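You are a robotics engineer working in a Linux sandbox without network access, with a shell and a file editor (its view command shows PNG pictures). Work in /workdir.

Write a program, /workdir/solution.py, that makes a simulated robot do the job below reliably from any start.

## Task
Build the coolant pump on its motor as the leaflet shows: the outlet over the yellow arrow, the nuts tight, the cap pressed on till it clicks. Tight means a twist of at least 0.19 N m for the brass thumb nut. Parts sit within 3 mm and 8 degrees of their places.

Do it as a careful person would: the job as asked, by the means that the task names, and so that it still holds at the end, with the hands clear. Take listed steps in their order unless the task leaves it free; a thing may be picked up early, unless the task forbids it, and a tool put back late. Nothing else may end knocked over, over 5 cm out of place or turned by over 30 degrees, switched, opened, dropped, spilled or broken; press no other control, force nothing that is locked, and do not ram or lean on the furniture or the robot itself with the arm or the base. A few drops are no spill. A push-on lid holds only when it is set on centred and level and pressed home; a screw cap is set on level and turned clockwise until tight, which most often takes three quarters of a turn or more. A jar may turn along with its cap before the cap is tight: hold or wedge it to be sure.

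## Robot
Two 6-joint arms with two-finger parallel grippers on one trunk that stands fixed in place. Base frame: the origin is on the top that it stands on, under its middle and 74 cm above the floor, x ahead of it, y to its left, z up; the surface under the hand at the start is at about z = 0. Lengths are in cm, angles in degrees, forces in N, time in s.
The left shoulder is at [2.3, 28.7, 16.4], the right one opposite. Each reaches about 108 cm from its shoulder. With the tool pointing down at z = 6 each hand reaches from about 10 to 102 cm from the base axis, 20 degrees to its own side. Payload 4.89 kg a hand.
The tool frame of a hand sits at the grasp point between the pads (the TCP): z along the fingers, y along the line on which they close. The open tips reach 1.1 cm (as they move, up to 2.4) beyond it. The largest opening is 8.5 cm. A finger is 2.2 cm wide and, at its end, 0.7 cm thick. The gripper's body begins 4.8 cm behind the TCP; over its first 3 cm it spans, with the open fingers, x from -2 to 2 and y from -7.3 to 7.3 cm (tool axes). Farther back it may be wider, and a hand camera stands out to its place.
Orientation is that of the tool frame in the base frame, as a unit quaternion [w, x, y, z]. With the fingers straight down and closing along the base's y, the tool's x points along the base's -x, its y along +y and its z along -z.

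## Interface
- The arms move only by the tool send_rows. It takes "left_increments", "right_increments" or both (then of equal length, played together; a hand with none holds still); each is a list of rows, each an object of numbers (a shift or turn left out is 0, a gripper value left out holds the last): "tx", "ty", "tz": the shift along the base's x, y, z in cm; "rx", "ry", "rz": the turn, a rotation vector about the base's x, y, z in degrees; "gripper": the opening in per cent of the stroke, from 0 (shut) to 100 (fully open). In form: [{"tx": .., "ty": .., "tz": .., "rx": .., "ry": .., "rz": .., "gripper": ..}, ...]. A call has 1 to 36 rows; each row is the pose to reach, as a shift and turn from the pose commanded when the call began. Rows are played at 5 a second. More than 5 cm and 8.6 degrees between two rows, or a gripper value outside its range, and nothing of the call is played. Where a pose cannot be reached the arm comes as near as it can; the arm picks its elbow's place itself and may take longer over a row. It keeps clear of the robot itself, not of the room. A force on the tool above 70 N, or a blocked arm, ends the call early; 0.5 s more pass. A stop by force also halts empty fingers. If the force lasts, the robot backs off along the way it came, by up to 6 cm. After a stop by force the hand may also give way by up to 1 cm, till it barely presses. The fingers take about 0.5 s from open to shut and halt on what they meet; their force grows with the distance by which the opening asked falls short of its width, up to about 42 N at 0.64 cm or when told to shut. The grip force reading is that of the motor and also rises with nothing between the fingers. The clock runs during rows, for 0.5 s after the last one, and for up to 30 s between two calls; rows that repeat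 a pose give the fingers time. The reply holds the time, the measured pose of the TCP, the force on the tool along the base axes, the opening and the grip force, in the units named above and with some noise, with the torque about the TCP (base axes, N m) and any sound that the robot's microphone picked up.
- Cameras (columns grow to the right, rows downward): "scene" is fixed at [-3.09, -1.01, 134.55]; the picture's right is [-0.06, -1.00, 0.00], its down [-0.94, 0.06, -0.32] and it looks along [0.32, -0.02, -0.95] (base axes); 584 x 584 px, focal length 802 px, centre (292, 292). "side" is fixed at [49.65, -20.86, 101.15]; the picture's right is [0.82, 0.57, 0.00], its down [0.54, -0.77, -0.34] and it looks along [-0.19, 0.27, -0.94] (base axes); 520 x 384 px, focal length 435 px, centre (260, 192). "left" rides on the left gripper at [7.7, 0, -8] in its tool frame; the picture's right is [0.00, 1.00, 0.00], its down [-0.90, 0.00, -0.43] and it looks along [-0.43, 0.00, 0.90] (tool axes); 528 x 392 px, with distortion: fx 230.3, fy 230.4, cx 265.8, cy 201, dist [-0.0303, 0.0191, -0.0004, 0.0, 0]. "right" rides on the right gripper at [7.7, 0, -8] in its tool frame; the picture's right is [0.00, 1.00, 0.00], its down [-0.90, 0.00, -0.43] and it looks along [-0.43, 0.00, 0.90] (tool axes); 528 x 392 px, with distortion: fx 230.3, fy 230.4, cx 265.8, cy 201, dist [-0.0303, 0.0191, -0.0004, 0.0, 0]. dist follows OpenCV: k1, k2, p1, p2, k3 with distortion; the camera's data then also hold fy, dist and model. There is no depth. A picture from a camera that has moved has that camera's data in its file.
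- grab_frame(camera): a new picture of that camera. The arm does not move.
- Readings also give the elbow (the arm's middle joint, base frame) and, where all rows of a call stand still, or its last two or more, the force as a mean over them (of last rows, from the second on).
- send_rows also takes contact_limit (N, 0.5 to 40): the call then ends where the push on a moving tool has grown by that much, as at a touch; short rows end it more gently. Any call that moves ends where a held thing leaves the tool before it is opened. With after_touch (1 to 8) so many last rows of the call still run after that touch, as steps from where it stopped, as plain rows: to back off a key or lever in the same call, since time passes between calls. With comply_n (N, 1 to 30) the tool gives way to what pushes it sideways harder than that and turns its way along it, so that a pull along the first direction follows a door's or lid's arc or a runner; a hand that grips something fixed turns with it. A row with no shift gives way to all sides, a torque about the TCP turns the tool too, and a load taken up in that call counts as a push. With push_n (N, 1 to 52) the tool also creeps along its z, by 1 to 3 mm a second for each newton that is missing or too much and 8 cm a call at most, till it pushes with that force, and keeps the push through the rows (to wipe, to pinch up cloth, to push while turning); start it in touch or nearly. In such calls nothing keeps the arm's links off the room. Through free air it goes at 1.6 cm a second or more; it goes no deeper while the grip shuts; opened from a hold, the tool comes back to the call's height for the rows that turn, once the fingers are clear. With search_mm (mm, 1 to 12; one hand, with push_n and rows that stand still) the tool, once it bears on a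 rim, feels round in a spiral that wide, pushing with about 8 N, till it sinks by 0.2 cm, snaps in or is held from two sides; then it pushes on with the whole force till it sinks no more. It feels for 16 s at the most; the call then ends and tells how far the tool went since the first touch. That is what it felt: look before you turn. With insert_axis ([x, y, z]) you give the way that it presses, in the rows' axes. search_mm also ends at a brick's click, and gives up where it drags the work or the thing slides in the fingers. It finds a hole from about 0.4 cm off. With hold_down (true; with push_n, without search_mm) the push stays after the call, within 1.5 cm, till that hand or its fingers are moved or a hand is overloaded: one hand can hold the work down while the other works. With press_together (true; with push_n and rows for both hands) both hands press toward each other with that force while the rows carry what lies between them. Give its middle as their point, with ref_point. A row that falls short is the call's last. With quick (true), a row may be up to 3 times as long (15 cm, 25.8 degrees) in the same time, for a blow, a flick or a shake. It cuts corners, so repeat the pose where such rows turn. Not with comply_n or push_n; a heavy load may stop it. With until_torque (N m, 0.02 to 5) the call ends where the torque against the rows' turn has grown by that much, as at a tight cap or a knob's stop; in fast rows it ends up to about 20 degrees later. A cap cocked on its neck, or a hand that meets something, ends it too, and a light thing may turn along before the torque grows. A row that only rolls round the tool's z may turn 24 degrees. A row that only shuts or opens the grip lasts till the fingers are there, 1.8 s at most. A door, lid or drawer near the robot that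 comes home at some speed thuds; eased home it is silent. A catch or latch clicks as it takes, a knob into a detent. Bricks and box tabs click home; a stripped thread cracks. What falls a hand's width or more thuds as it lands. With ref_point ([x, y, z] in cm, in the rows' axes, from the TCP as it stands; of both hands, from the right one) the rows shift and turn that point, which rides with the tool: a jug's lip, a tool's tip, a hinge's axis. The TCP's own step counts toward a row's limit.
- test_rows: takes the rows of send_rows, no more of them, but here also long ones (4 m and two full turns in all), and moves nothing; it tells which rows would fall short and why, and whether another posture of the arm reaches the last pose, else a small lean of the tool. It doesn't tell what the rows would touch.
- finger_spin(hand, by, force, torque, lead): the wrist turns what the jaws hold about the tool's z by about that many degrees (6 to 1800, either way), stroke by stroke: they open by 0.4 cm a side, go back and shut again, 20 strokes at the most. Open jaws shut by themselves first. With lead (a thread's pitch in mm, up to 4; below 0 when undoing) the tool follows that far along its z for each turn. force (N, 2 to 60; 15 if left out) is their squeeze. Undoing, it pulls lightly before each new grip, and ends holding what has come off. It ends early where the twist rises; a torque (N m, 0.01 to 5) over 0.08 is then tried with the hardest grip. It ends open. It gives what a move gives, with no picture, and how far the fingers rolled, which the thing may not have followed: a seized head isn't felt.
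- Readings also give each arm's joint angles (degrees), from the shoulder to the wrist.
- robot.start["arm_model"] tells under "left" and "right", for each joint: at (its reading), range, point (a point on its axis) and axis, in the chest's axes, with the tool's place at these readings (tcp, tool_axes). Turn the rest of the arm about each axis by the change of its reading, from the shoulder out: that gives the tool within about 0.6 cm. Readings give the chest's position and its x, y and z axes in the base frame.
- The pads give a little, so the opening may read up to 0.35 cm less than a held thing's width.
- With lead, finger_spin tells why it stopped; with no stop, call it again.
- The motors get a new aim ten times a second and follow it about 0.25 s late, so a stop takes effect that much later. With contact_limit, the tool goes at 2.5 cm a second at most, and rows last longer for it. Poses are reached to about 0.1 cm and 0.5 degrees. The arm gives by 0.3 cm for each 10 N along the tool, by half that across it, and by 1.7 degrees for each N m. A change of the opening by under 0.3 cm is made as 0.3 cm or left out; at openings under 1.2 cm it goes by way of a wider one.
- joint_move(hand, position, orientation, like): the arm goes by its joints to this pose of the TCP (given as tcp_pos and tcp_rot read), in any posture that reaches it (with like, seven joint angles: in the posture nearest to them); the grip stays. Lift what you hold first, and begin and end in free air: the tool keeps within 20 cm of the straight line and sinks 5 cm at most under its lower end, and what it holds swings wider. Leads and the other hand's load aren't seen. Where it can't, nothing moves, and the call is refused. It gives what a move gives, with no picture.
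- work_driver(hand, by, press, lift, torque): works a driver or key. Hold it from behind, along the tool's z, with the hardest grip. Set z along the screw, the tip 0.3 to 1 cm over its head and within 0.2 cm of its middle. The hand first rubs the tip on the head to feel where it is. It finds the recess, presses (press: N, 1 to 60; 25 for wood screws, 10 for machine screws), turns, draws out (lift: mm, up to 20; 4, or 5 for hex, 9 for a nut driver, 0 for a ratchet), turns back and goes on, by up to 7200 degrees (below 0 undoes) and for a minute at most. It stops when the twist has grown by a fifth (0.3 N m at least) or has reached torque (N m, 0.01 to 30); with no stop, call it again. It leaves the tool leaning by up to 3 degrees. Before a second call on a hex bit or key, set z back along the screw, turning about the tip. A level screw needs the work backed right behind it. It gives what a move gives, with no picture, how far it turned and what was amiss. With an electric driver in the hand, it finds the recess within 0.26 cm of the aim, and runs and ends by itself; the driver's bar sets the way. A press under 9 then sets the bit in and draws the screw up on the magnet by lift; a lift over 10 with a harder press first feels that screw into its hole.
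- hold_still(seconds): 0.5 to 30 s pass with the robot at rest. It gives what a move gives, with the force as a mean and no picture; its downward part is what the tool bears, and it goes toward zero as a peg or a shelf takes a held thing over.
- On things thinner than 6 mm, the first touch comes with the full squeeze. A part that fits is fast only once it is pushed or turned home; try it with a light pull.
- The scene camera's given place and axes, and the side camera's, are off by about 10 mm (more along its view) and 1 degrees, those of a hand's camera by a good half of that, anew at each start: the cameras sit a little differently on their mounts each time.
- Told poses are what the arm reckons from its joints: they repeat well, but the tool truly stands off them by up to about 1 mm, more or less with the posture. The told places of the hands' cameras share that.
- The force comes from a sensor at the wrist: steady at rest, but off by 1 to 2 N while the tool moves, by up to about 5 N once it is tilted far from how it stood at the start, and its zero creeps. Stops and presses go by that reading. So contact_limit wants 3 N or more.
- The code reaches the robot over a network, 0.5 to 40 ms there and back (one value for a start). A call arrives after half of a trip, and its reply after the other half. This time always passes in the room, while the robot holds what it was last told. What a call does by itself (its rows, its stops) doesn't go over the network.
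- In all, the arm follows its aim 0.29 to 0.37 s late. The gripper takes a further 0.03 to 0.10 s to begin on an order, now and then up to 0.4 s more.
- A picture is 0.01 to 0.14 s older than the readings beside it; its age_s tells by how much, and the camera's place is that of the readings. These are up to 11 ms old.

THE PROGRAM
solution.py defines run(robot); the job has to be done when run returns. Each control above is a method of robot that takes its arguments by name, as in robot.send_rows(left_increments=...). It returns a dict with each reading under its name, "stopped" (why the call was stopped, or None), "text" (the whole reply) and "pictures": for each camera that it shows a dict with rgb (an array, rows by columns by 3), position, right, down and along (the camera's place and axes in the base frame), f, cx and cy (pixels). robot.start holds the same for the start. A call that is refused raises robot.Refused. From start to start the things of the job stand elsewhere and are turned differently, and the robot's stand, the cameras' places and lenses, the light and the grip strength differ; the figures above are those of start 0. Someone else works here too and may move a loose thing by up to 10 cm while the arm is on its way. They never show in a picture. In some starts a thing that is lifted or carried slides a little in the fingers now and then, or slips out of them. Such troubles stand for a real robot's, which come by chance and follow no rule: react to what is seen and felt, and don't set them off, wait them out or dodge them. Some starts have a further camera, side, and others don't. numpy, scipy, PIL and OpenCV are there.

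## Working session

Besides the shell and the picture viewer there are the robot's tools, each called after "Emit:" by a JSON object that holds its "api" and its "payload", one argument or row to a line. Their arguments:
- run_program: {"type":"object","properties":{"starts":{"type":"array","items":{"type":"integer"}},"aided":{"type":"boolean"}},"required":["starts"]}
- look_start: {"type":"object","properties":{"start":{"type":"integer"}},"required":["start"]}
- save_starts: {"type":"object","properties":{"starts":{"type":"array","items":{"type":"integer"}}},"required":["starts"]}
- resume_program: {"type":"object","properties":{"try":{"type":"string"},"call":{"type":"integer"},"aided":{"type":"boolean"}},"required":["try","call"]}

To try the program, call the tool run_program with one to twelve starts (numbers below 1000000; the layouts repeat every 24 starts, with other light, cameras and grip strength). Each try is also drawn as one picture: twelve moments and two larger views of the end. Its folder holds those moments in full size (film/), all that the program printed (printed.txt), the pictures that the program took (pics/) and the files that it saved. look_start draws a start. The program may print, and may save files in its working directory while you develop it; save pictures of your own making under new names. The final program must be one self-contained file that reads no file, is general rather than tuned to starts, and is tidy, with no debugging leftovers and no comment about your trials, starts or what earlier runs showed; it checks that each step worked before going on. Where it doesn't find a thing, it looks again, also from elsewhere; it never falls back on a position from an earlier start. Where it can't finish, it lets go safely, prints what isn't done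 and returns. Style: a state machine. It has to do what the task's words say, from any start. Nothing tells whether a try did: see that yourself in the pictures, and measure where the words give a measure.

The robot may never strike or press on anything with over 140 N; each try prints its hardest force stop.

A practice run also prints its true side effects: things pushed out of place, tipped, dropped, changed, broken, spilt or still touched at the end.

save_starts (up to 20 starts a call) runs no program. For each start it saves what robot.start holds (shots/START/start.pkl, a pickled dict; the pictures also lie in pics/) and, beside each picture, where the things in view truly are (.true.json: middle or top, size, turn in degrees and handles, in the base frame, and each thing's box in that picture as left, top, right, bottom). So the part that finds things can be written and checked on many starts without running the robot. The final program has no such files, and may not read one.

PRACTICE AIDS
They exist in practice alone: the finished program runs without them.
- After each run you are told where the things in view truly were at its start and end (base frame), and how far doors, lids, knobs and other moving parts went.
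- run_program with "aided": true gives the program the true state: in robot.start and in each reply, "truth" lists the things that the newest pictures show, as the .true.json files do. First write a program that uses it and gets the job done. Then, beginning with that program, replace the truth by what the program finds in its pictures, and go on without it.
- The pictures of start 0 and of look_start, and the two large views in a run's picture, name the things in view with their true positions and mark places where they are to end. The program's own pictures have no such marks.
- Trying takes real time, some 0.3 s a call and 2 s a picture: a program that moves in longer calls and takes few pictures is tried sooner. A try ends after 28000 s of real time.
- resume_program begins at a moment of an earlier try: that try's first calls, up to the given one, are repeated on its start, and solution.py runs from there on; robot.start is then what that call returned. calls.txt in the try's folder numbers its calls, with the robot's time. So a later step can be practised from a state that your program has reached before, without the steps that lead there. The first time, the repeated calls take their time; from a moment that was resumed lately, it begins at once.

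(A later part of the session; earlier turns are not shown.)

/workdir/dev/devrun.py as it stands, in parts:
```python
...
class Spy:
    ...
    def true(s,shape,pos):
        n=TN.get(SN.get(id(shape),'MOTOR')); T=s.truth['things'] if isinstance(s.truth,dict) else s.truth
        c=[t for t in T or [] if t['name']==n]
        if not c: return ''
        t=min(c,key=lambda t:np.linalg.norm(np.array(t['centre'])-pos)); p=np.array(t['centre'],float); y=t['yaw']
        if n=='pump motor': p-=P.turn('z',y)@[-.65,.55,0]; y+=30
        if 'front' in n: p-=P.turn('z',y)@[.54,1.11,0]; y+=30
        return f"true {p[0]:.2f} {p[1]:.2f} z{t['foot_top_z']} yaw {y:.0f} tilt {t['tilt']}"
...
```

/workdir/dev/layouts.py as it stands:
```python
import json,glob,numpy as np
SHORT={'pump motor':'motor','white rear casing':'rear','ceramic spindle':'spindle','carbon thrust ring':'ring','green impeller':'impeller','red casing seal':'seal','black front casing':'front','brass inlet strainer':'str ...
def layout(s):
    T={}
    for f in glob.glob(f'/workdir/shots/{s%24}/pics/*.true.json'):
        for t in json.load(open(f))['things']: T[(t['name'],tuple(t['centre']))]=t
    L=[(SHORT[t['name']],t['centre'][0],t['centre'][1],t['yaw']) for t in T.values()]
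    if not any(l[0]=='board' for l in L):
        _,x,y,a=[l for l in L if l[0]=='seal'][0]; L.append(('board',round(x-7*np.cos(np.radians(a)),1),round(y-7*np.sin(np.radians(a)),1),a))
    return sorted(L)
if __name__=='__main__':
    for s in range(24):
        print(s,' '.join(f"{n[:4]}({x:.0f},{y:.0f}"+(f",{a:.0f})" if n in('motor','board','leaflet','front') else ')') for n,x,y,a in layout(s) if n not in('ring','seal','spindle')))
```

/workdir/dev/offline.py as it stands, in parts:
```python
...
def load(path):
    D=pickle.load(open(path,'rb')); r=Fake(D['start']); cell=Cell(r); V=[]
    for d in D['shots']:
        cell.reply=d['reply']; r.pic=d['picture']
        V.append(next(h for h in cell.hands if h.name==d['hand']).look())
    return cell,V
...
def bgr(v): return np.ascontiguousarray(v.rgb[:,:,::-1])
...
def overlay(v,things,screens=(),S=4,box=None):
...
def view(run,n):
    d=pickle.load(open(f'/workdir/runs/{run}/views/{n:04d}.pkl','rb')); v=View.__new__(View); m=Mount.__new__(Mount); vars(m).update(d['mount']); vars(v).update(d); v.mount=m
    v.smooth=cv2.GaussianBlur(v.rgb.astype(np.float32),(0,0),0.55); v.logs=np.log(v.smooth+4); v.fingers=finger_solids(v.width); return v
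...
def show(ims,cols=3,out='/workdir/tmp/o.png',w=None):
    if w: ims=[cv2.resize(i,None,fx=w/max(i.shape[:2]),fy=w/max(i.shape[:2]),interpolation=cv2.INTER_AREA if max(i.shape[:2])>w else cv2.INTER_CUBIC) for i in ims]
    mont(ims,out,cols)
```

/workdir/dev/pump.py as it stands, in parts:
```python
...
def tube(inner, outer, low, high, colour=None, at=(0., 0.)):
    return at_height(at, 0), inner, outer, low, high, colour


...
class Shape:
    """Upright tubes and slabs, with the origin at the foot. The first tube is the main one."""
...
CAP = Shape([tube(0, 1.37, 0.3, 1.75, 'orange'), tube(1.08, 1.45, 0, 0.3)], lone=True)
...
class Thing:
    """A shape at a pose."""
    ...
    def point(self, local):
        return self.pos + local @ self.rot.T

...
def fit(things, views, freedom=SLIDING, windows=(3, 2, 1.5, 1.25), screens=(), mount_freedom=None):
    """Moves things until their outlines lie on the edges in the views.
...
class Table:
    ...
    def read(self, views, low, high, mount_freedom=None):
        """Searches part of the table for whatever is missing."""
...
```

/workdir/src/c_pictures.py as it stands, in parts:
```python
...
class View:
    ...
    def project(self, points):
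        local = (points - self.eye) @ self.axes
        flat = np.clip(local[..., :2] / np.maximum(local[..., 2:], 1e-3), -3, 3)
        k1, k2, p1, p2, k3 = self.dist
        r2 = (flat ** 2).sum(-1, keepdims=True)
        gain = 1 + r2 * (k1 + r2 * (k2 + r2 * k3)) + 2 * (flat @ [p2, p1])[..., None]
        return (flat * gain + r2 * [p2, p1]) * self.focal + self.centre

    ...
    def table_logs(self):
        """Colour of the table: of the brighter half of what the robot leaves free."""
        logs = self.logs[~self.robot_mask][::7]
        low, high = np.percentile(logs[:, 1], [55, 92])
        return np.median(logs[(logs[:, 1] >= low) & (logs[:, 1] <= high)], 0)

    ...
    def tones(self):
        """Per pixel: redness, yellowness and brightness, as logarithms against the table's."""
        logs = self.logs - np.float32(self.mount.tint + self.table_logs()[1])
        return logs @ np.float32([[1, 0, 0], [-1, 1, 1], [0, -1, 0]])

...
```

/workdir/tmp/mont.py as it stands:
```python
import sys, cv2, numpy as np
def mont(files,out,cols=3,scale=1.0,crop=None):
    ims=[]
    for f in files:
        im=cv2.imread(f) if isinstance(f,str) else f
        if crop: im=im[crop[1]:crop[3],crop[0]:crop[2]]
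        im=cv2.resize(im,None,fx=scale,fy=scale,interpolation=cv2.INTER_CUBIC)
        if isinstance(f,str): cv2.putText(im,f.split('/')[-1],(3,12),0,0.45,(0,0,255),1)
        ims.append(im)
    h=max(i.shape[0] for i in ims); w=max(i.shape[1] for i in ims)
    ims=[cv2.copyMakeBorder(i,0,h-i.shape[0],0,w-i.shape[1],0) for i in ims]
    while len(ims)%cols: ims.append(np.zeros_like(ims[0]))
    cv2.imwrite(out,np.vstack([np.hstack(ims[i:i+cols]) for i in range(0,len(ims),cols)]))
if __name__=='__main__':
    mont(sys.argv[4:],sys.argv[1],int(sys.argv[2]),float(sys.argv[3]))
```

```bash
cd /workdir/runs; awk '/STATE run_down/{p=1} p' 026_start18/log.txt | grep -v "fit\|look\|colour" | cut -c1-200 | head -150
```

```text
 334  370.4 STATE run_down strainer right real 479
 336  375.4    > r 20 {'tx': 5.54, 'ty': -4.69, 'tz': 10.68, 'rx': 0.18, 'ry': -0.44, 'rz': 154.18}  [27.06 -13.86 33.71] F [0.90 0.40 0.30] Tz 0.00 w 3.27 
 337  379.4    > r 17 {'tx': 2.06, 'ty': 3.04, 'tz': -10.54, 'rx': -0.12, 'ry': -0.16, 'rz': 131.75}  [29.14 -10.84 23.12] F [0.60 0.10 0.00] Tz 0.00 w 3.27 
 339  380.7    > r 2 {'tx': -0.02, 'ty': 0.08, 'tz': -2.0}  [29.10 -10.73 21.15] F [0.70 0.10 0.20] Tz 0.01 w 3.27 
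 340  381.5    > r 1 {'tx': -0.06, 'ty': 0.02}  [29.05 -10.68 21.14] F [0.70 0.00 0.00] Tz 0.00 w 3.27 
 341  383.5    > r 7 {'tz': -2.0} {'contact_limit': 6.0} [29.04 -10.68 19.16] F [0.70 0.10 0.10] Tz 0.00 w 3.27 
 342  387.9    > r 16 {'tz': -0.09, 'rz': -330.0} {'until_torque': 0.09} [29.05 -10.78 19.08] F [2.90 -2.60 0.30] Tz 0.01 w 2.38 
 343  391.9    > r 16 {'tz': 0.09, 'rz': 330.0}  [29.06 -10.68 19.12] F [0.90 0.10 -0.20] Tz -0.02 w 3.27 
 344  397.1    > r 16 {'tz': -0.09, 'rz': -330.0} {'until_torque': 0.09} [29.06 -10.77 19.03] F [4.00 -1.50 -0.20] Tz 0.01 w 2.41 
 345  401.2    > r 16 {'tz': 0.09, 'rz': 330.0}  [29.00 -10.70 19.09] F [0.30 0.00 -0.20] Tz -0.01 w 3.27 
 346  406.4    > r 16 {'tz': -0.09, 'rz': -330.0} {'until_torque': 0.09} [29.08 -10.79 19.01] F [1.50 -3.80 0.50] Tz 0.01 w 2.44 
 347  410.8    > r 16 {'tz': 0.09, 'rz': 330.0}  [29.01 -10.66 19.18] F [0.40 -0.10 -0.20] Tz -0.01 w 3.33 
 348  415.6    > r 16 {'tz': -0.09, 'rz': -330.0} {'until_torque': 0.09} [29.07 -10.78 19.08] F [2.30 -3.60 0.80] Tz 0.00 w 2.48 
 349  420.5    > r 16 {'tz': 0.09, 'rz': 330.0}  [29.04 -10.70 19.17] F [0.40 0.20 -0.50] Tz -0.01 w 3.27 
 350  425.7    > r 16 {'tz': -0.09, 'rz': -330.0} {'until_torque': 0.09} [29.07 -10.78 19.07] F [1.80 -3.60 0.30] Tz 0.00 w 2.48 
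 351  430.6    > r 16 {'tz': 0.09, 'rz': 330.0}  [29.02 -10.70 19.16] F [0.50 0.00 0.00] Tz -0.02 w 3.27 
 352  436.3    > r 16 {'tz': -0.09, 'rz': -330.0} {'until_torque': 0.09} [29.06 -10.83 19.04] F [1.70 -1.40 0.10] Tz 0.02 w 2.48 
 353  437.3    > r 1 {'gripper': 38.82}  [29.04 -10.67 19.04] F [0.40 0.00 -0.20] Tz -0.02 w 3.37 
 354  438.3    > r 2 {'tz': 4.0}  [29.03 -10.69 23.11] F [0.70 0.30 0.10] Tz -0.02 w 3.37 
 355  442.0    > r 15 {'rz': 330.1}  [29.02 -10.68 23.07] F [0.60 0.10 -0.20] Tz -0.04 w 3.37 
 357  443.6    > r 5 {'tx': -2.29, 'ty': 7.41, 'tz': 0.09, 'rz': 10.68}  [26.73 -3.29 23.14] F [0.50 0.00 -0.30] Tz -0.02 w 3.37 
 359  444.9    > r 2 {'tx': -0.01, 'ty': 0.01, 'tz': -2.0}  [26.76 -3.29 21.11] F [0.60 0.30 0.50] Tz 0.00 w 3.37 
 360  445.7    > r 1 {'tx': -0.07, 'ty': 0.03, 'tz': 0.04}  [26.67 -3.23 21.21] F [0.80 0.30 0.50] Tz 0.01 w 3.37 
 361  446.5    > r 1 {'tx': 0.02, 'ty': -0.03, 'tz': -0.06}  [26.68 -3.24 21.12] F [0.40 0.00 0.50] Tz 0.01 w 3.37 
 362  448.5    > r 7 {'tz': -1.97} {'contact_limit': 6.0} [26.70 -3.31 19.20] F [1.00 -0.10 0.30] Tz 0.01 w 3.37 
 363  452.5    > r 16 {'tz': -0.09, 'rz': -330.0} {'until_torque': 0.09} [26.67 -3.31 19.12] F [0.10 0.30 -0.30] Tz 0.01 w 2.41 
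 364  456.5    > r 16 {'tz': 0.09, 'rz': 330.0}  [26.67 -3.30 19.17] F [0.70 0.10 0.10] Tz -0.01 w 3.27 
 365  460.9    > r 16 {'tz': -0.09, 'rz': -330.0} {'until_torque': 0.09} [26.68 -3.29 19.08] F [0.40 0.20 -0.20] Tz 0.02 w 2.44 
 366  465.0    > r 16 {'tz': 0.09, 'rz': 330.0}  [26.71 -3.29 19.19] F [0.70 0.10 -0.70] Tz -0.01 w 3.33 
 367  469.8    > r 16 {'tz': -0.09, 'rz': -330.0} {'until_torque': 0.09} [26.69 -3.27 19.11] F [0.70 0.40 0.00] Tz 0.01 w 2.48 
 368  473.8    > r 16 {'tz': 0.09, 'rz': 330.0}  [26.70 -3.26 19.14] F [0.90 0.20 -0.30] Tz 0.00 w 3.27 
 369  478.2    > r 16 {'tz': -0.09, 'rz': -330.0} {'until_torque': 0.09} [26.71 -3.26 19.06] F [0.60 0.30 0.10] Tz 0.02 w 2.48 
 370  482.2    > r 16 {'tz': 0.09, 'rz': 330.0}  [26.69 -3.26 19.13] F [0.50 0.30 -0.40] Tz 0.00 w 3.27 
 371  486.2    > r 16 {'tz': -0.09, 'rz': -330.0} {'until_torque': 0.09} [26.72 -3.27 19.06] F [0.60 -0.20 -0.10] Tz 0.01 w 2.44 
 372  490.2    > r 16 {'tz': 0.09, 'rz': 330.0}  [26.69 -3.24 19.18] F [0.20 0.00 -0.20] Tz -0.02 w 3.37 
 373  495.2    > r 16 {'tz': -0.09, 'rz': -330.0} {'until_torque': 0.09} [26.71 -3.24 19.11] F [0.60 0.10 -0.30] Tz 0.03 w 2.41 
 374  496.2    > r 1 {'gripper': 38.82}  [26.71 -3.24 19.11] F [0.50 0.40 -0.50] Tz -0.01 w 3.33 
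 375  497.2    > r 2 {'tz': 4.0}  [26.69 -3.27 23.09] F [0.20 0.20 -0.90] Tz -0.02 w 3.33 
 377  501.9    > r 20 {'tx': -2.49, 'ty': -2.76, 'tz': 0.25, 'rx': 0.06, 'ry': -0.04, 'rz': 156.86}  [24.22 -6.06 23.36] F [0.40 0.20 -0.10] Tz 0.00 w 3.33 
 378  506.5    > r 20 {'tx': -2.5, 'ty': -2.69, 'tz': -0.13, 'rx': 0.04, 'ry': -0.07, 'rz': 156.78}  [21.70 -8.74 23.20] F [0.50 0.40 -0.50] Tz 0.00 w 3.33 
 379  507.5    > r 2 {'tx': -0.25, 'ty': -0.26, 'tz': -0.03, 'rz': 15.68}  [21.47 -9.03 23.18] F [1.10 0.30 -0.20] Tz 0.00 w 3.33 
 381  508.7    > r 2 {'tx': 0.07, 'ty': -0.05, 'tz': -2.0}  [21.51 -9.02 21.17] F [0.60 0.10 -0.30] Tz 0.02 w 3.33 
 382  509.5    > r 1 {'tx': -0.04, 'ty': -0.02, 'tz': -0.02}  [21.50 -9.02 21.18] F [0.70 -0.10 -0.30] Tz 0.02 w 3.33 
 383  510.3    > r 1 {'tx': -0.03, 'ty': -0.02, 'tz': -0.03}  [21.43 -9.10 21.17] F [1.00 0.40 -0.60] Tz 0.01 w 3.33 
 384  512.4    > r 7 {'tz': -1.94} {'contact_limit': 6.0} [21.46 -9.09 19.21] F [1.10 0.10 -0.30] Tz 0.01 w 3.33 
 385  516.4    > r 16 {'tz': -0.09, 'rz': -330.0} {'until_torque': 0.09} [21.41 -9.10 19.13] F [0.40 0.10 -0.40] Tz 0.03 w 2.41 
 386  520.4    > r 16 {'tz': 0.09, 'rz': 330.0}  [21.40 -9.08 19.17] F [0.30 -0.30 -0.50] Tz -0.02 w 3.27 
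 387  526.0    > r 16 {'tz': -0.09, 'rz': -330.0} {'until_torque': 0.09} [21.42 -9.09 19.08] F [0.30 0.40 -0.50] Tz 0.03 w 2.41 
 388  530.0    > r 16 {'tz': 0.09, 'rz': 330.0}  [21.41 -9.09 19.18] F [0.80 -0.10 -0.80] Tz 0.00 w 3.27 
 389  534.1    > r 16 {'tz': -0.09, 'rz': -330.0} {'until_torque': 0.09} [21.44 -9.08 19.11] F [0.60 -0.80 -0.40] Tz 0.02 w 2.44 
 390  538.1    > r 16 {'tz': 0.09, 'rz': 330.0}  [21.42 -9.06 19.15] F [0.50 -0.10 -0.70] Tz -0.01 w 3.37 
 391  543.3    > r 16 {'tz': -0.09, 'rz': -330.0} {'until_torque': 0.09} [21.43 -9.09 19.06] F [0.30 0.20 -0.50] Tz 0.03 w 2.48 
 392  547.4    > r 16 {'tz': 0.09, 'rz': 330.0}  [21.41 -9.07 19.19] F [0.80 -0.20 -0.50] Tz -0.02 w 3.27 
 393  552.2    > r 16 {'tz': -0.09, 'rz': -330.0} {'until_torque': 0.09} [21.42 -9.09 19.09] F [0.80 0.00 -0.30] Tz 0.00 w 2.48 
 394  556.2    > r 16 {'tz': 0.09, 'rz': 330.0}  [21.40 -9.07 19.13] F [0.60 0.20 -0.40] Tz -0.01 w 3.27 
 395  560.6    > r 16 {'tz': -0.09, 'rz': -330.0} {'until_torque': 0.09} [21.41 -9.10 19.08] F [0.60 0.40 -0.40] Tz 0.01 w 2.48 
 396  561.6    > r 1 {'gripper': 38.82}  [21.41 -9.10 19.08] F [1.00 0.20 -0.70] Tz -0.01 w 3.37 
 397  562.6    > r 2 {'tz': 4.0}  [21.41 -9.12 23.04] F [0.50 -0.20 -0.70] Tz 0.00 w 3.37 
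 399  567.4    > r 20 {'tx': 7.63, 'ty': -2.48, 'tz': 7.12, 'rz': 159.27}  [29.05 -11.50 30.18] F [1.00 -0.10 -1.40] Tz -0.03 w 3.37 
 400  572.0    > r 20 {'tx': 0.19, 'ty': 0.81, 'tz': -6.54, 'rz': 153.19}  [29.32 -10.76 23.68] F [1.20 -0.10 0.10] Tz 0.01 w 3.37 
 401  572.8    > r 1 {'tx': -0.13, 'ty': 0.06, 'tz': -0.49, 'rz': 7.58}  [29.17 -10.72 23.19] F [0.40 0.20 -0.10] Tz 0.02 w 3.37 
 403  574.0    > r 2 {'tx': -0.14, 'ty': -0.02, 'tz': -2.0}  [28.98 -10.68 21.20] F [0.80 -0.30 0.00] Tz 0.01 w 3.37 
 404  576.0    > r 7 {'tz': -2.0} {'contact_limit': 6.0} [29.02 -10.69 19.18] F [0.60 0.00 0.00] Tz 0.02 w 3.37 
 405  579.3    > r 16 {'tz': -0.09, 'rz': -330.0} {'until_torque': 0.09} [28.98 -10.61 19.13] F [-1.40 3.70 -0.70] Tz -0.06 w 2.41 stopped in row 14 (right hand): the torque grew by the amoun
 406  581.2    > r 1 {'gripper': 38.82}  [28.98 -10.55 19.11] F [1.00 -0.30 -0.50] Tz -0.02 w 3.33 
 407  582.2    > r 2 {'tz': 4.0}  [29.02 -10.75 23.16] F [0.60 0.30 -0.80] Tz -0.02 w 3.33 
 408  584.9    > r 10 {'rx': 0.75, 'ry': -0.7, 'rz': 228.9}  [29.01 -10.74 23.12] F [0.90 -0.20 -0.50] Tz -0.01 w 3.33 
 410  586.6    > r 5 {'tx': -2.37, 'ty': 7.35, 'tz': 0.02, 'rx': -0.15, 'ry': -0.21, 'rz': 12.84}  [26.69 -3.37 23.15] F [0.70 0.10 -0.10] Tz -0.01 w 3.33 
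 412  587.9    > r 2 {'tx': -0.36, 'ty': 0.1, 'tz': -2.0}  [26.30 -3.31 21.11] F [0.70 -0.10 0.30] Tz 0.01 w 3.33 
 413  588.7    > r 1 {'tx': -0.05, 'ty': 0.15, 'tz': 0.04}  [26.27 -3.19 21.20] F [1.00 0.10 -0.30] Tz -0.01 w 3.33 
 414  589.5    > r 1 {'tx': -0.02, 'ty': 0.03, 'tz': -0.05}  [26.27 -3.16 21.12] F [0.90 -0.40 -0.60] Tz 0.00 w 3.33 
 415  591.5    > r 7 {'tz': -1.98} {'contact_limit': 6.0} [26.26 -3.13 19.14] F [0.60 0.00 -0.20] Tz 0.00 w 3.33 
 416  593.0    > r 16 {'tz': -0.09, 'rz': -330.0} {'until_torque': 0.09} [26.30 -3.32 19.14] F [-0.30 -2.10 0.30] Tz -0.07 w 2.41 stopped in row 4 (right hand): the torque grew by the amount
 417  594.0    > r 1 {'gripper': 38.82}  [26.30 -3.32 19.14] F [0.40 -0.10 -0.60] Tz -0.01 w 3.33 
 418  595.0    > r 2 {'tz': 4.0}  [26.28 -3.32 23.18] F [0.80 0.20 -1.40] Tz -0.04 w 3.33 
 420  597.0    > r 6 {'tx': -5.06, 'ty': -5.81, 'tz': 0.01, 'rx': 0.09, 'ry': -0.34, 'rz': 29.01}  [21.28 -9.05 23.12] F [0.70 -0.30 -0.40] Tz 0.00 w 3.33 
 422  598.2    > r 2 {'tx': -0.01, 'ty': -0.34, 'tz': -2.0}  [21.18 -9.42 21.20] F [0.50 -0.30 -0.10] Tz 0.00 w 3.33 
 423  599.0    > r 1 {'tx': 0.04, 'ty': -0.05, 'tz': -0.05}  [21.27 -9.48 21.11] F [0.60 -0.40 0.10] Tz -0.01 w 3.33 
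 424  599.8    > r 1 {'tx': -0.05, 'ty': 0.01, 'tz': 0.04}  [21.18 -9.44 21.09] F [0.50 0.00 0.20] Tz -0.02 w 3.33 
 425  601.8    > r 7 {'tz': -1.98} {'contact_limit': 6.0} [21.19 -9.42 19.19] F [0.50 -0.10 -0.30] Tz 0.00 w 3.33 
 426  603.8    > r 16 {'tz': -0.09, 'rz': -330.0} {'until_torque': 0.09} [21.15 -9.46 19.16] F [0.80 -0.60 -0.30] Tz -0.08 w 2.48 stopped in row 5 (right hand): the torque grew by the amount
 427  604.8    > r 1 {'gripper': 38.82}  [21.15 -9.46 19.16] F [0.90 -0.10 -0.30] Tz 0.00 w 3.37 
 428  605.8    > r 2 {'tz': 4.0}  [21.12 -9.46 23.16] F [0.20 0.00 -1.30] Tz -0.02 w 3.37 
 428  605.8 STATE tighten strainer right real 1133
 428  605.8   note hold thumb nut 2 1.30 thumb nut 1
 430  611.8    > r 15 {'tx': -28.53, 'ty': -16.05, 'tz': 46.7, 'rx': 0.17, 'ry': -0.19, 'rz': 0.14}  [-7.35 -25.49 69.90] F [0.70 0.30 -0.70] Tz -0.01 w 3.37 
 431  614.9    > l 12 {'rz': -269.43}  [-7.37 25.52 69.84] F [-0.90 0.00 1.20] Tz -0.01 w 3.20 
 433  619.5    > l 20 {'tx': 41.73, 'ty': -37.92, 'tz': -48.39, 'rx': 23.02, 'ry': 50.01, 'rz': 8.7}  [34.41 -12.38 21.45] F [2.60 -0.80 1.00] Tz 0.01 w 3.60 
 435  620.8    > l 2 {'tx': -1.75, 'ty': 0.56, 'tz': -1.15}  [32.64 -11.79 20.31] F [2.30 -0.90 1.30] Tz 0.00 w 3.60 
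 436  621.6    > l 1 {'tx': -0.05, 'ty': -0.05, 'tz': 0.01}  [32.59 -11.90 20.30] F [2.50 -0.80 1.20] Tz 0.00 w 3.60 
 437  622.4    > l 1 {'ty': 0.06, 'tz': 0.02}  [32.60 -11.89 20.29] F [2.70 -0.90 1.20] Tz 0.03 w 3.60 
 438  624.7    > l 8 {'tx': -2.27, 'ty': 0.83, 'tz': -1.75} {'contact_limit': 5} [30.29 -11.00 18.55] F [2.40 -0.90 1.00] Tz -0.01 w 3.60 
 439  625.7    > l 1 {}  [30.31 -11.01 18.56] F [3.00 -1.60 1.10] Tz -0.02 w 2.48 
 440  627.9    > r 8 {'rz': -167.08}  [-7.35 -25.49 69.87] F [0.70 0.20 -0.90] Tz -0.03 w 3.37 
 442  632.0    > r 17 {'tx': 33.26, 'ty': 22.35, 'tz': -46.71, 'rz': 0.5}  [25.82 -3.21 23.17] F [0.50 0.10 -0.30] Tz 0.00 w 3.37 
 444  633.2    > r 2 {'tx': 0.04, 'ty': -0.15, 'tz': -2.0}  [25.90 -3.27 21.18] F [0.90 0.10 -0.30] Tz 0.01 w 3.37 
 445  634.0    > r 1 {'tx': 0.02, 'ty': -0.04, 'tz': -0.03}  [25.98 -3.31 21.17] F [0.70 0.10 -0.30] Tz 0.01 w 3.37 
 446  634.8    > r 1 {'tx': -0.06, 'tz': -0.02}  [25.84 -3.33 21.08] F [0.70 0.20 -0.20] Tz 0.01 w 3.37 
 447  636.9    > r 7 {'tz': -1.94} {'contact_limit': 6.0} [25.85 -3.33 19.15] F [0.70 0.30 -0.10] Tz 0.00 w 3.37 
 448  637.9    > r 0 hold_still {'seconds': 0.5} [25.84 -3.33 19.16] F [0.80 0.10 -0.20] Tz 0.00 w 3.37 
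 449  638.9    > r 1 {}  [25.87 -3.27 19.19] F [2.10 2.70 -0.30] Tz -0.01 w 2.48 
 450  639.7    > r 1 {'rz': -15.0}  [25.88 -3.26 19.19] F [1.30 0.60 -0.10] Tz 0.01 w 2.48 
 451  640.7    > r 0 hold_still {'seconds': 0.5} [25.88 -3.26 19.19] F [1.50 0.40 -0.20] Tz -0.03 w 2.48 
 451  640.7   note twist 15.00 -0.03
 452  641.5    > r 1 {'rz': -15.0}  [25.89 -3.25 19.19] F [1.10 0.30 0.20] Tz 0.04 w 2.48 
 453  642.5    > r 0 hold_still {'seconds': 0.5} [25.89 -3.25 19.19] F [0.90 1.10 0.00] Tz 0.00 w 2.48 
 453  642.5   note twist 30.00 0.00
 454  643.3    > r 1 {'rz': -15.0}  [25.90 -3.30 19.19] F [3.60 2.30 -0.80] Tz 0.02 w 2.44 
 455  644.3    > r 0 hold_still {'seconds': 0.5} [25.91 -3.29 19.19] F [1.30 0.40 -0.60] Tz -0.01 w 2.44 
 455  644.3   note twist 45.00 -0.01
 456  645.5    > r 1 {'gripper': 38.82}  [25.91 -3.29 19.18] F [1.10 0.40 -0.80] Tz 0.01 w 3.37 
 457  646.5    > r 2 {'rz': 45.0}  [25.90 -3.29 19.18] F [0.60 0.00 -0.50] Tz 0.00 w 3.37 
 458  647.5    > r 0 hold_still {'seconds': 0.5} [25.91 -3.29 19.18] F [0.40 -0.20 -0.70] Tz 0.01 w 3.37 
 459  648.6    > r 1 {}  [25.90 -3.29 19.19] F [0.50 0.50 -0.50] Tz 0.00 w 2.48 
 460  649.4    > r 1 {'rz': -15.0}  [25.90 -3.29 19.19] F [0.90 0.00 -0.90] Tz 0.04 w 2.48 
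 461  650.4    > r 0 hold_still {'seconds': 0.5} [25.90 -3.29 19.19] F [0.50 0.20 -0.90] Tz 0.03 w 2.48 
 461  650.4   note twist 15.00 0.02
 462  651.2    > r 1 {'rz': -15.0}  [25.91 -3.29 19.18] F [0.50 -0.30 -0.10] Tz 0.07 w 2.48 
 463  652.2    > r 0 hold_still {'seconds': 0.5} [25.91 -3.29 19.18] F [0.80 -0.10 -0.40] Tz 0.01 w 2.48 
 463  652.2   note twist 30.00 0.00
 464  653.0    > r 1 {'rz': -15.0}  [25.90 -3.28 19.18] F [0.40 -0.20 -0.10] Tz 0.10 w 2.48 
 465  654.0    > r 0 hold_still {'seconds': 0.5} [25.90 -3.28 19.18] F [0.80 -0.20 -0.70] Tz 0.03 w 2.48 
 465  654.0   note twist 45.00 0.02
 466  655.0    > r 1 {'gripper': 38.82}  [25.84 -3.36 19.18] F [0.40 -0.10 -0.50] Tz -0.01 w 3.37 
 467  656.0    > r 2 {'rz': 45.0}  [25.90 -3.28 19.19] F [1.40 -0.10 -1.00] Tz -0.01 w 3.37 
 468  657.0    > r 0 hold_still {'seconds': 0.5} [25.91 -3.28 19.18] F [1.40 -0.30 -0.70] Tz -0.01 w 3.37 
 469  658.0    > r 1 {}  [25.91 -3.28 19.19] F [1.30 -0.20 -0.10] Tz 0.01 w 2.48 
 470  658.9    > r 1 {'rz': -15.0}  [25.91 -3.28 19.19] F [0.70 -0.40 -0.30] Tz 0.14 w 2.48 
 471  659.9    > r 0 hold_still {'seconds': 0.5} [25.91 -3.28 19.19] F [1.00 -0.30 -0.50] Tz 0.05 w 2.48 
 471  659.9   note twist 15.00 0.06
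 472  660.7    > r 1 {'rz': -13.8}  [25.91 -3.27 19.19] F [0.80 0.20 -0.30] Tz 0.13 w 2.48 
 473  661.7    > r 0 hold_still {'seconds': 0.5} [25.91 -3.27 19.19] F [0.70 -0.30 0.20] Tz 0.05 w 2.48 
 473  661.7   note twist 28.80 0.06
 474  662.5    > r 1 {'rz': -13.8}  [25.92 -3.30 19.19] F [1.00 0.50 -0.20] Tz 0.08 w 2.41 
 475  663.5    > r 0 hold_still {'seconds': 0.5} [25.92 -3.30 19.19] F [0.70 0.50 -0.50] Tz 0.00 w 2.41 
 475  663.5   note twist 42.60 0.01
 476  664.3    > r 1 {'rz': -2.4}  [25.92 -3.29 19.19] F [0.40 0.20 -0.10] Tz 0.09 w 2.38 
 477  665.3    > r 0 hold_still {'seconds': 0.5} [25.92 -3.29 19.19] F [0.40 0.10 0.10] Tz 0.04 w 2.38 
 477  665.3   note twist 45.00 0.05
 478  666.3    > r 1 {'gripper': 38.82}  [25.92 -3.29 19.19] F [0.60 0.00 -0.20] Tz -0.04 w 3.33 
 479  667.4    > r 2 {'rz': 45.0}  [25.91 -3.29 19.18] F [1.40 -0.10 -0.40] Tz -0.01 w 3.33 
 480  668.4    > r 0 hold_still {'seconds': 0.5} [25.91 -3.29 19.18] F [1.00 0.00 -0.30] Tz 0.00 w 3.33 
 481  669.4    > r 1 {}  [25.91 -3.29 19.18] F [0.70 -0.50 0.90] Tz -0.05 w 2.48 
 482  670.2    > r 1 {'rz': -15.0}  [25.91 -3.29 19.18] F [0.50 0.00 -0.50] Tz 0.19 w 2.38 
 483  671.2    > r 0 hold_still {'seconds': 0.5} [25.91 -3.29 19.18] F [0.00 -0.40 -0.30] Tz 0.07 w 2.38 
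 483  671.2   note twist 15.00 0.07
 484  672.0    > r 1 {'rz': -13.2}  [25.91 -3.28 19.18] F [0.60 0.00 -0.10] Tz 0.22 w 2.41 
 485  673.0    > r 0 hold_still {'seconds': 0.5} [25.91 -3.28 19.18] F [0.60 0.10 -0.50] Tz 0.07 w 2.41 
 485  673.0   note twist 28.20 0.07
 486  673.8    > r 1 {'rz': -13.2}  [25.91 -3.28 19.18] F [1.50 0.90 0.00] Tz 0.26 w 2.41 
```

```bash
cd /workdir/runs; awk '/STATE tighten/{p=1} p' 026_start18/log.txt | grep -v "fit\|look\|colour\|note tw" | sed -n '58,190p' | awk '{$1="";$2="";print}' | sed "s/{'seconds': 0.5}//; s/\[25[^]]*\]//" | cut -c1-120 | paste - - | column -t -s$'\t' | cut -c1-200
```

```text
bash: column: command not found
```

```bash
cd /workdir/runs; cat 026_start18/printed.txt | tail -30; tail -5 026_start18/calls.txt
```

```text
pump.Setback: thumb nut 2 does not get tight
595 776.9 s hold_still
596 777.7 s send_rows
597 778.7 s hold_still
598 779.7 s send_rows
599 780.8 s send_rows
```

```bash
cd /workdir/runs; cat > /workdir/tmp/tw.py <<'E'
import sys,re
run=sys.argv[1]; on=False; line=''
for l in open(f'/workdir/runs/{run}/log.txt'):
    if 'STATE tighten' in l: on=True
    if not on: continue
    if 'note hold' in l or 'STATE' in l: print(line); line=''; print(l.strip()); continue
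    m=re.match(r"\s*(\d+)\s+([\d.]+)\s+> (\w) (\d+) (\{.*?\}|\w+).*F \[(.*?)\] Tz ([-\d.]+) w ([\d.]+)",l)
    if not m: continue
    n,t,h,k,row,F,Tz,w=m.groups(); F=[float(x) for x in F.split()]
    if row=='hold_still': line+=f'/{Tz}(F{(F[0]**2+F[1]**2)**.5:.0f},{F[2]:.0f})'
    elif 'rz' in row and 'tx' not in row and eval(row).get('rz',0)<0: line+=f" [{-eval(row)['rz']:.0f}]{Tz}"
    elif 'gripper' in row: print(line); line=''
    elif row=='{}': line+=f' grip w{w} {Tz}'
print(line)
E
python3 /workdir/tmp/tw.py 026_start18; python3 /workdir/tmp/tw.py 026_start0
```

```text
428  605.8 STATE tighten strainer right real 1133

428  605.8   note hold thumb nut 2 1.30 thumb nut 1
 [269]-0.01 grip w2.48 -0.02 [167]-0.03/0.00(F1,-0) grip w2.48 -0.01 [15]0.01/-0.03(F2,-0) [15]0.04/0.00(F1,0) [15]0.02/-0.01(F1,-1)
/0.01(F0,-1) grip w2.48 0.00 [15]0.04/0.03(F1,-1) [15]0.07/0.01(F1,-0) [15]0.10/0.03(F1,-1)
/-0.01(F1,-1) grip w2.48 0.01 [15]0.14/0.05(F1,-0) [14]0.13/0.05(F1,0) [14]0.08/0.00(F1,-0) [2]0.09/0.04(F0,0)
/0.00(F1,-0) grip w2.48 -0.05 [15]0.19/0.07(F0,-0) [13]0.22/0.07(F1,-0) [13]0.26/0.10(F2,-1) [4]0.26/0.13(F5,-1)
/0.00(F1,-1) grip w2.44 -0.07 [15]0.31/0.19(F1,0) [6]0.33/0.18(F1,-0) [7]0.24/0.19(F2,-0) [6]0.17/0.13(F1,-1) [10]0.07/0.00(F1,-1) [2]0.03/-0.01(F2,-0)
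/-0.02(F1,-1) grip w2.48 0.03 [15]0.17/0.09(F1,-1) [11]0.26/0.17(F1,-0) [6]0.21/0.11(F1,-0) [10]0.09/0.01(F1,0) [4]0.06/0.01(F1,-0)
/0.00(F1,-0) grip w2.48 0.06 [15]0.13/0.08(F1,-0) [13]0.26/0.11(F0,-0) [11]0.15/0.10(F3,-1) [7]0.06/0.06(F1,-0)
/0.00(F1,-0) grip w2.48 -0.05 [15]0.10/-0.02(F0,0) [15]0.23/0.14(F1,-0) [9]0.15/0.09(F1,-1) [6]0.07/0.01(F0,-0)
/-0.03(F1,-1) grip w2.48 0.03 [15]0.07/0.05(F1,-1) [13]0.27/0.21(F1,-1) [3]0.25/0.15(F4,-0) [7]0.17/0.13(F4,-1) [8]0.09/0.01(F0,0) grip w2.48 0.04/0.00(F1,0)
/-0.02(F1,-0) grip w2.48 0.05 [15]0.03/-0.07(F0,0) [15]0.26/0.15(F1,-1) [7]0.18/0.15(F4,-1) [7]0.10/0.03(F1,-0) [1]0.11/0.06(F1,-0)
/-0.01(F0,-0) grip w2.48 -0.02 [15]-0.06/-0.10(F1,-0) [15]0.27/0.15(F4,-1) [8]0.18/0.14(F3,-0) [7]0.07/0.00(F2,-0)
/-0.03(F1,-0) grip w2.48 0.01 [15]-0.03/-0.08(F1,-0) [15]0.27/0.13(F1,-0) [8]0.18/0.09(F2,-0) [7]0.10/0.07(F1,-0)


415  598.9 STATE tighten strainer left real 1099

415  598.9   note hold thumb nut 1 1.30 thumb nut 3
 grip w2.48 -0.20/0.01(F0,0) grip w2.48 0.01 [15]0.12/0.03(F0,0) [15]0.38/0.17(F0,0) [8]0.42/0.20(F0,-0) [6]0.44/0.21(F2,0) [1]0.40/0.21(F1,0)
/0.02(F0,0) grip w2.41 -0.04 [15]0.43/0.19(F0,-0) [7]0.33/0.15(F0,-1) [10]0.09/0.02(F1,-0) [13]0.36/0.19(F0,0)
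/0.01(F1,0) grip w2.44 -0.09 [15]0.39/0.23(F0,0) [4]0.33/0.17(F0,-0) [8]0.20/0.10(F1,-1) [12]-0.02/-0.11(F1,-0) [6]0.28/0.18(F0,-1)
/0.01(F1,-0) grip w2.44 -0.08 [15]0.45/0.22(F1,-0) [5]0.40/0.23(F0,-0) [4]0.27/0.13(F1,-0) [10]0.14/0.04(F1,1) [11]0.10/0.05(F1,0)
/0.01(F0,-0) grip w2.48 -0.05 [15]0.44/0.19(F3,1) [7]0.38/0.21(F1,-1) [5]0.13/0.13(F1,-0) [10]0.13/-0.02(F1,-0) [8]-0.01/-0.08(F2,-0)
/0.00(F0,-0) grip w2.48 -0.02 [15]0.35/0.19(F4,-0) [6]0.45/0.26(F0,-1) [3]0.41/0.27(F0,-0)


511  704.6   note hold thumb nut 3 1.30 thumb nut 2
 [94]-0.24 grip w2.48 -0.21 [66]0.01/0.01(F1,1) grip w2.48 0.04 [15]0.22/0.09(F1,-0) [13]0.26/0.04(F1,1) [15]0.32/0.13(F1,1) [2]0.23/0.09(F0,1)
/0.00(F1,-0) grip w2.41 0.01 [15]0.39/0.14(F0,-1) [9]0.49/0.28(F2,-0)


549  752.5   note hold thumb nut 2 0.23 inlet
 grip w2.15 0.16/0.16(F4,1) grip w2.48 0.00 [15]0.05/0.13(F4,0) [15]0.05/0.15(F4,1) [15]0.05/0.06(F3,1)
/0.14(F4,1) grip w2.48 0.02 [15]0.05/0.20(F4,1) [15]0.07/0.16(F4,1) [15]0.08/0.16(F4,1)
/0.15(F4,0) grip w2.44 0.01 [15]0.09/0.11(F4,1) [15]0.08/0.19(F4,0) [15]0.10/0.16(F4,0)
/0.14(F4,1) grip w2.41 0.02 [15]0.12/0.14(F4,1) [15]0.12/0.19(F4,1) [15]0.12/0.15(F4,1)
/0.16(F4,0) grip w2.48 0.00 [15]0.13/0.18(F4,1) [15]0.15/0.14(F3,1) [13]0.43/0.09(F3,1)


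620  837.3 STATE choose strainer right real 2655

620  837.3 STATE pick strainer right real 2655
 grip w2.11 0.01
631  851.0 STATE place strainer right real 2676
 [61]-0.01 grip w2.11 0.01

649  868.1 STATE check strainer right real 2723

650  868.1 STATE choose strainer right real 2724

650  868.1 STATE pick cap right real 2724
```

```bash
cd /workdir; cat dev/offline.py dev/ed.py; tail -22 runs/026_start0/log.txt | cut -c1-220 | head -12; ls runs/026_start0/views | tail -3
```

```text
import sys,pickle,glob,time; sys.path[:0]=['/workdir/dev','/workdir/tmp']
from pump import *
from layouts import layout
from mont import mont
np.set_printoptions(suppress=True,precision=3,linewidth=170)
class Fake:
    Refused=RuntimeError
    def __init__(s,start): s.start=start
    def grab_frame(s,camera): return dict(pictures={camera:s.pic})
def load(path):
    D=pickle.load(open(path,'rb')); r=Fake(D['start']); cell=Cell(r); V=[]
    for d in D['shots']:
        cell.reply=d['reply']; r.pic=d['picture']
        V.append(next(h for h in cell.hands if h.name==d['hand']).look())
    return cell,V
def surveys(pat='0*'):
    for f in sorted(glob.glob(f'/workdir/runs/{pat}/survey.pkl')): yield int(f.split('start')[1].split('/')[0]),f
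def bgr(v): return np.ascontiguousarray(v.rgb[:,:,::-1])
def truth(s,n):
    o=[]
    for m,x,y,a in layout(s):
        if m==n:
            p=np.array([x,y,0.])
            if n=='motor': p=p-turn('z',a)@[-.65,.55,0]; a+=30
            if n=='front': p=p-turn('z',a)@[.54,1.11,0]; a+=30
            o.append((p,a))
    return o
def overlay(v,things,screens=(),S=4,box=None):
    im=cv2.resize(bgr(v),None,fx=S,fy=S,interpolation=cv2.INTER_CUBIC); allp=[]
    for th in things:
        p,sl,off,st=trace(th,v,1.5,[o for o in screens if o is not th])
        px=v.project(p); allp.append(px)
        for q,o,s_ in zip(px,off,st):
            cv2.circle(im,tuple(np.int32((q+0.5)*S-0.5+0.5)),1,(0,255,0) if s_>.5 and abs(o)<.6 else (0,0,255),-1)
    if box is None:
        P=np.vstack(allp)
        if not len(P): return im[:10,:10]
        box=np.r_[np.maximum(P.min(0)-12,0),P.max(0)+12]
    x0,y0,x1,y1=np.int32(np.array(box)*S)
    return im[y0:y1,x0:x1]
def view(run,n):
    d=pickle.load(open(f'/workdir/runs/{run}/views/{n:04d}.pkl','rb')); v=View.__new__(View); m=Mount.__new__(Mount); vars(m).update(d['mount']); vars(v).update(d); v.mount=m
    v.smooth=cv2.GaussianBlur(v.rgb.astype(np.float32),(0,0),0.55); v.logs=np.log(v.smooth+4); v.fingers=finger_solids(v.width); return v
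def vnums(run): return sorted(int(f[-8:-4]) for f in glob.glob(f'/workdir/runs/{run}/views/*.pkl'))
TN=dict(MOTOR='pump motor',REAR='white rear casing',SPINDLE='ceramic spindle',RING='carbon thrust ring',IMPELLER='green impeller',SEAL='red casing seal',FRONT='black front casing',STRAINER='brass inlet strainer',NUT='brass thumb nut',CAP='orange inlet cap',BOARD='pump parts board')
def true_things(v,key):
    T=v.truth['things'] if isinstance(v.truth,dict) else v.truth; o=[]
    for t in T:
        if t['name']==TN[key]:
            p=np.array(t['centre'],float); y=t['yaw']; p[2]=t['foot_top_z'][0]
            if key=='MOTOR': p-=turn('z',y)@[-.65,.55,0]; y+=30
            if key=='FRONT': p-=turn('z',y)@[.54,1.11,0]; y+=30
            o.append(Thing(globals()[key],p,turn('z',y)))
    return o
def show(ims,cols=3,out='/workdir/tmp/o.png',w=None):
    if w: ims=[cv2.resize(i,None,fx=w/max(i.shape[:2]),fy=w/max(i.shape[:2]),interpolation=cv2.INTER_AREA if max(i.shape[:2])>w else cv2.INTER_CUBIC) for i in ims]
    mont(ims,out,cols)
def sub(p,a,b,c=1):
    p='/workdir/'+p; s=open(p).read(); assert s.count(a)>=1,(p,a); open(p,'w').write(s.replace(a,b) if c==0 else s.replace(a,b,c))
def cut(p,a,b,new):
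    """Replaces the text from a up to (not including) b."""
    p='/workdir/'+p; s=open(p).read(); i=s.index(a); j=s.index(b,i+1) if b else len(s); open(p,'w').write(s[:i]+new+s[j:])
 653  871.8   fit CAP 1v q 0.56 [44.93 0.10 0.00] moved [0.06 -0.04 0.00] yaw 0.00 tilt 0.00 true 44.90 0.20 z[0.0, 1.8] yaw -149 tilt 0
 653  871.8   colour CAP 1.00
 654  872.7    > r 1 {'tx': -0.01, 'ty': 0.03}  [44.98 0.10 10.49] F [-0.20 -0.30 0.00] Tz 0.00 w 4.16 
 655  876.4    > r 15 {'tz': -7.22} {'contact_limit': 8} [45.01 0.14 3.29] F [0.20 0.50 0.50] Tz 0.01 w 4.16 
 656  876.4   look right
 656  876.4   fit CAP 1v q 0.55 [44.88 0.13 0.00] moved [-0.05 0.03 0.00] yaw 0.00 tilt 0.00 true 44.90 0.20 z[0.0, 1.8] yaw -149 tilt 0
 656  876.4   colour CAP 0.08
 656  876.4 SETBACK Lost the cap is not between the fingers
 656  876.4 Traceback (most recent call last):
  File "/workdir/dev/devrun.py", line 90, in run
    else: P.Job(spy).run()
          ~~~~~~~~~~~~~~^^
0650.pkl
0653.pkl
0656.pkl
```

```bash
cd /workdir; cat > tmp/c.py <<'E'
exec(open('/workdir/dev/offline.py').read())
ims=[]
for n in (653,656):
    v=view('026_start0',n); th=Thing(CAP,np.array([44.9,.13,0]))
    pts=th.point(np.array([s[0] for s in CAP.swatches if s[2]>0])); px=v.project(pts).round().astype(int)
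    print(np.median(v.tones[px[:,1],px[:,0]],0), np.median(v.rgb[px[:,1],px[:,0]],0), np.exp(v.table_logs()))
    ims.append(overlay(v,[th]))
show(ims,2,w=400)
E
python3 tmp/c.py
```

```text
[ 0.392  0.437 -0.352] [148.5  99.   60.5] [146.539 145.359 139.698]
[ 0.389  0.245 -0.551] [123.   81.5  61. ] [148.683 147.538 140.901]
```

View /workdir/tmp/o.png

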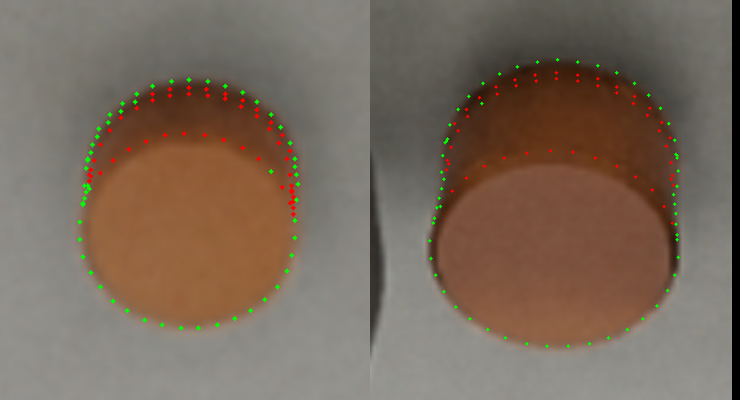

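```bash
cd /workdir; cat > tmp/c.py <<'E'
exec(open('/workdir/dev/offline.py').read())
V=[view('026_start0',n) for n in (653,656)]
res=[]
for R,r,h,H in itertools.product((1.34,1.38,1.42),(1.24,1.28,1.32,1.36),(1.2,1.5),(1.65,1.7,1.75,1.8)):
    sh=Shape([tube(0,r,h,H,'orange'),tube(1.08,R,0,h)],lone=True)
    th=Thing(sh,np.array([44.9,.13,0])); q=fit([th],V)[0]; res.append((round(q,2),R,r,h,H,th.pos.round(2)))
for R,H in itertools.product((1.28,1.31,1.34,1.38,1.42),(1.6,1.65,1.7,1.75,1.8)):
    sh=Shape([tube(0,R,0,H,'orange')],lone=True)
    th=Thing(sh,np.array([44.9,.13,0])); q=fit([th],V)[0]; res.append((round(q,2),R,0,0,H,th.pos.round(2)))
for x in sorted(res,key=lambda x:-x[0])[:10]: print(x)
ims=[cv2.resize(bgr(v)[int(p[1])-45:int(p[1])+45,int(p[0])-45:int(p[0])+45],None,fx=5,fy=5,interpolation=cv2.INTER_CUBIC) for v in V for p in [v.project(np.array([44.9,.13,1]))]]
show([np.uint8(255*(i/255.)**.6) for i in ims],2)
E
python3 tmp/c.py; python3 -c "
import json,glob
for f in glob.glob('/workdir/shots/0/*.true.json')+glob.glob('/workdir/shots/0/pics/*.true.json'):
    d=json.load(open(f)); T=d['things'] if isinstance(d,dict) else d
    for t in T:
        if 'cap' in t['name']: print(t)
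    break"
```

```text
(np.float64(0.67), 1.42, 0, 0, 1.7, array([44.92,  0.12,  0.  ]))
(np.float64(0.65), 1.42, 0, 0, 1.75, array([44.93,  0.11,  0.  ]))
(np.float64(0.63), 1.38, 0, 0, 1.8, array([44.95,  0.12,  0.  ]))
(np.float64(0.61), 1.42, 0, 0, 1.65, array([44.91,  0.12,  0.  ]))
(np.float64(0.61), 1.42, 0, 0, 1.8, array([44.96,  0.11,  0.  ]))
(np.float64(0.59), 1.42, 0, 0, 1.6, array([44.9 ,  0.12,  0.  ]))
(np.float64(0.55), 1.42, 1.36, 1.5, 1.8, array([44.92,  0.12,  0.  ]))
(np.float64(0.54), 1.38, 0, 0, 1.75, array([44.94,  0.12,  0.  ]))
(np.float64(0.53), 1.42, 1.36, 1.2, 1.8, array([44.92,  0.12,  0.  ]))
(np.float64(0.52), 1.42, 1.36, 1.5, 1.75, array([44.9 ,  0.12,  0.  ]))
{'name': 'orange inlet cap', 'centre': [44.9, 0.2, 0.9], 'size': [2.8, 2.8, 1.8], 'yaw': -149.0, 'tilt': 0, 'foot_top_z': [0.0, 1.8], 'box': [289, 246, 302, 260]}
```

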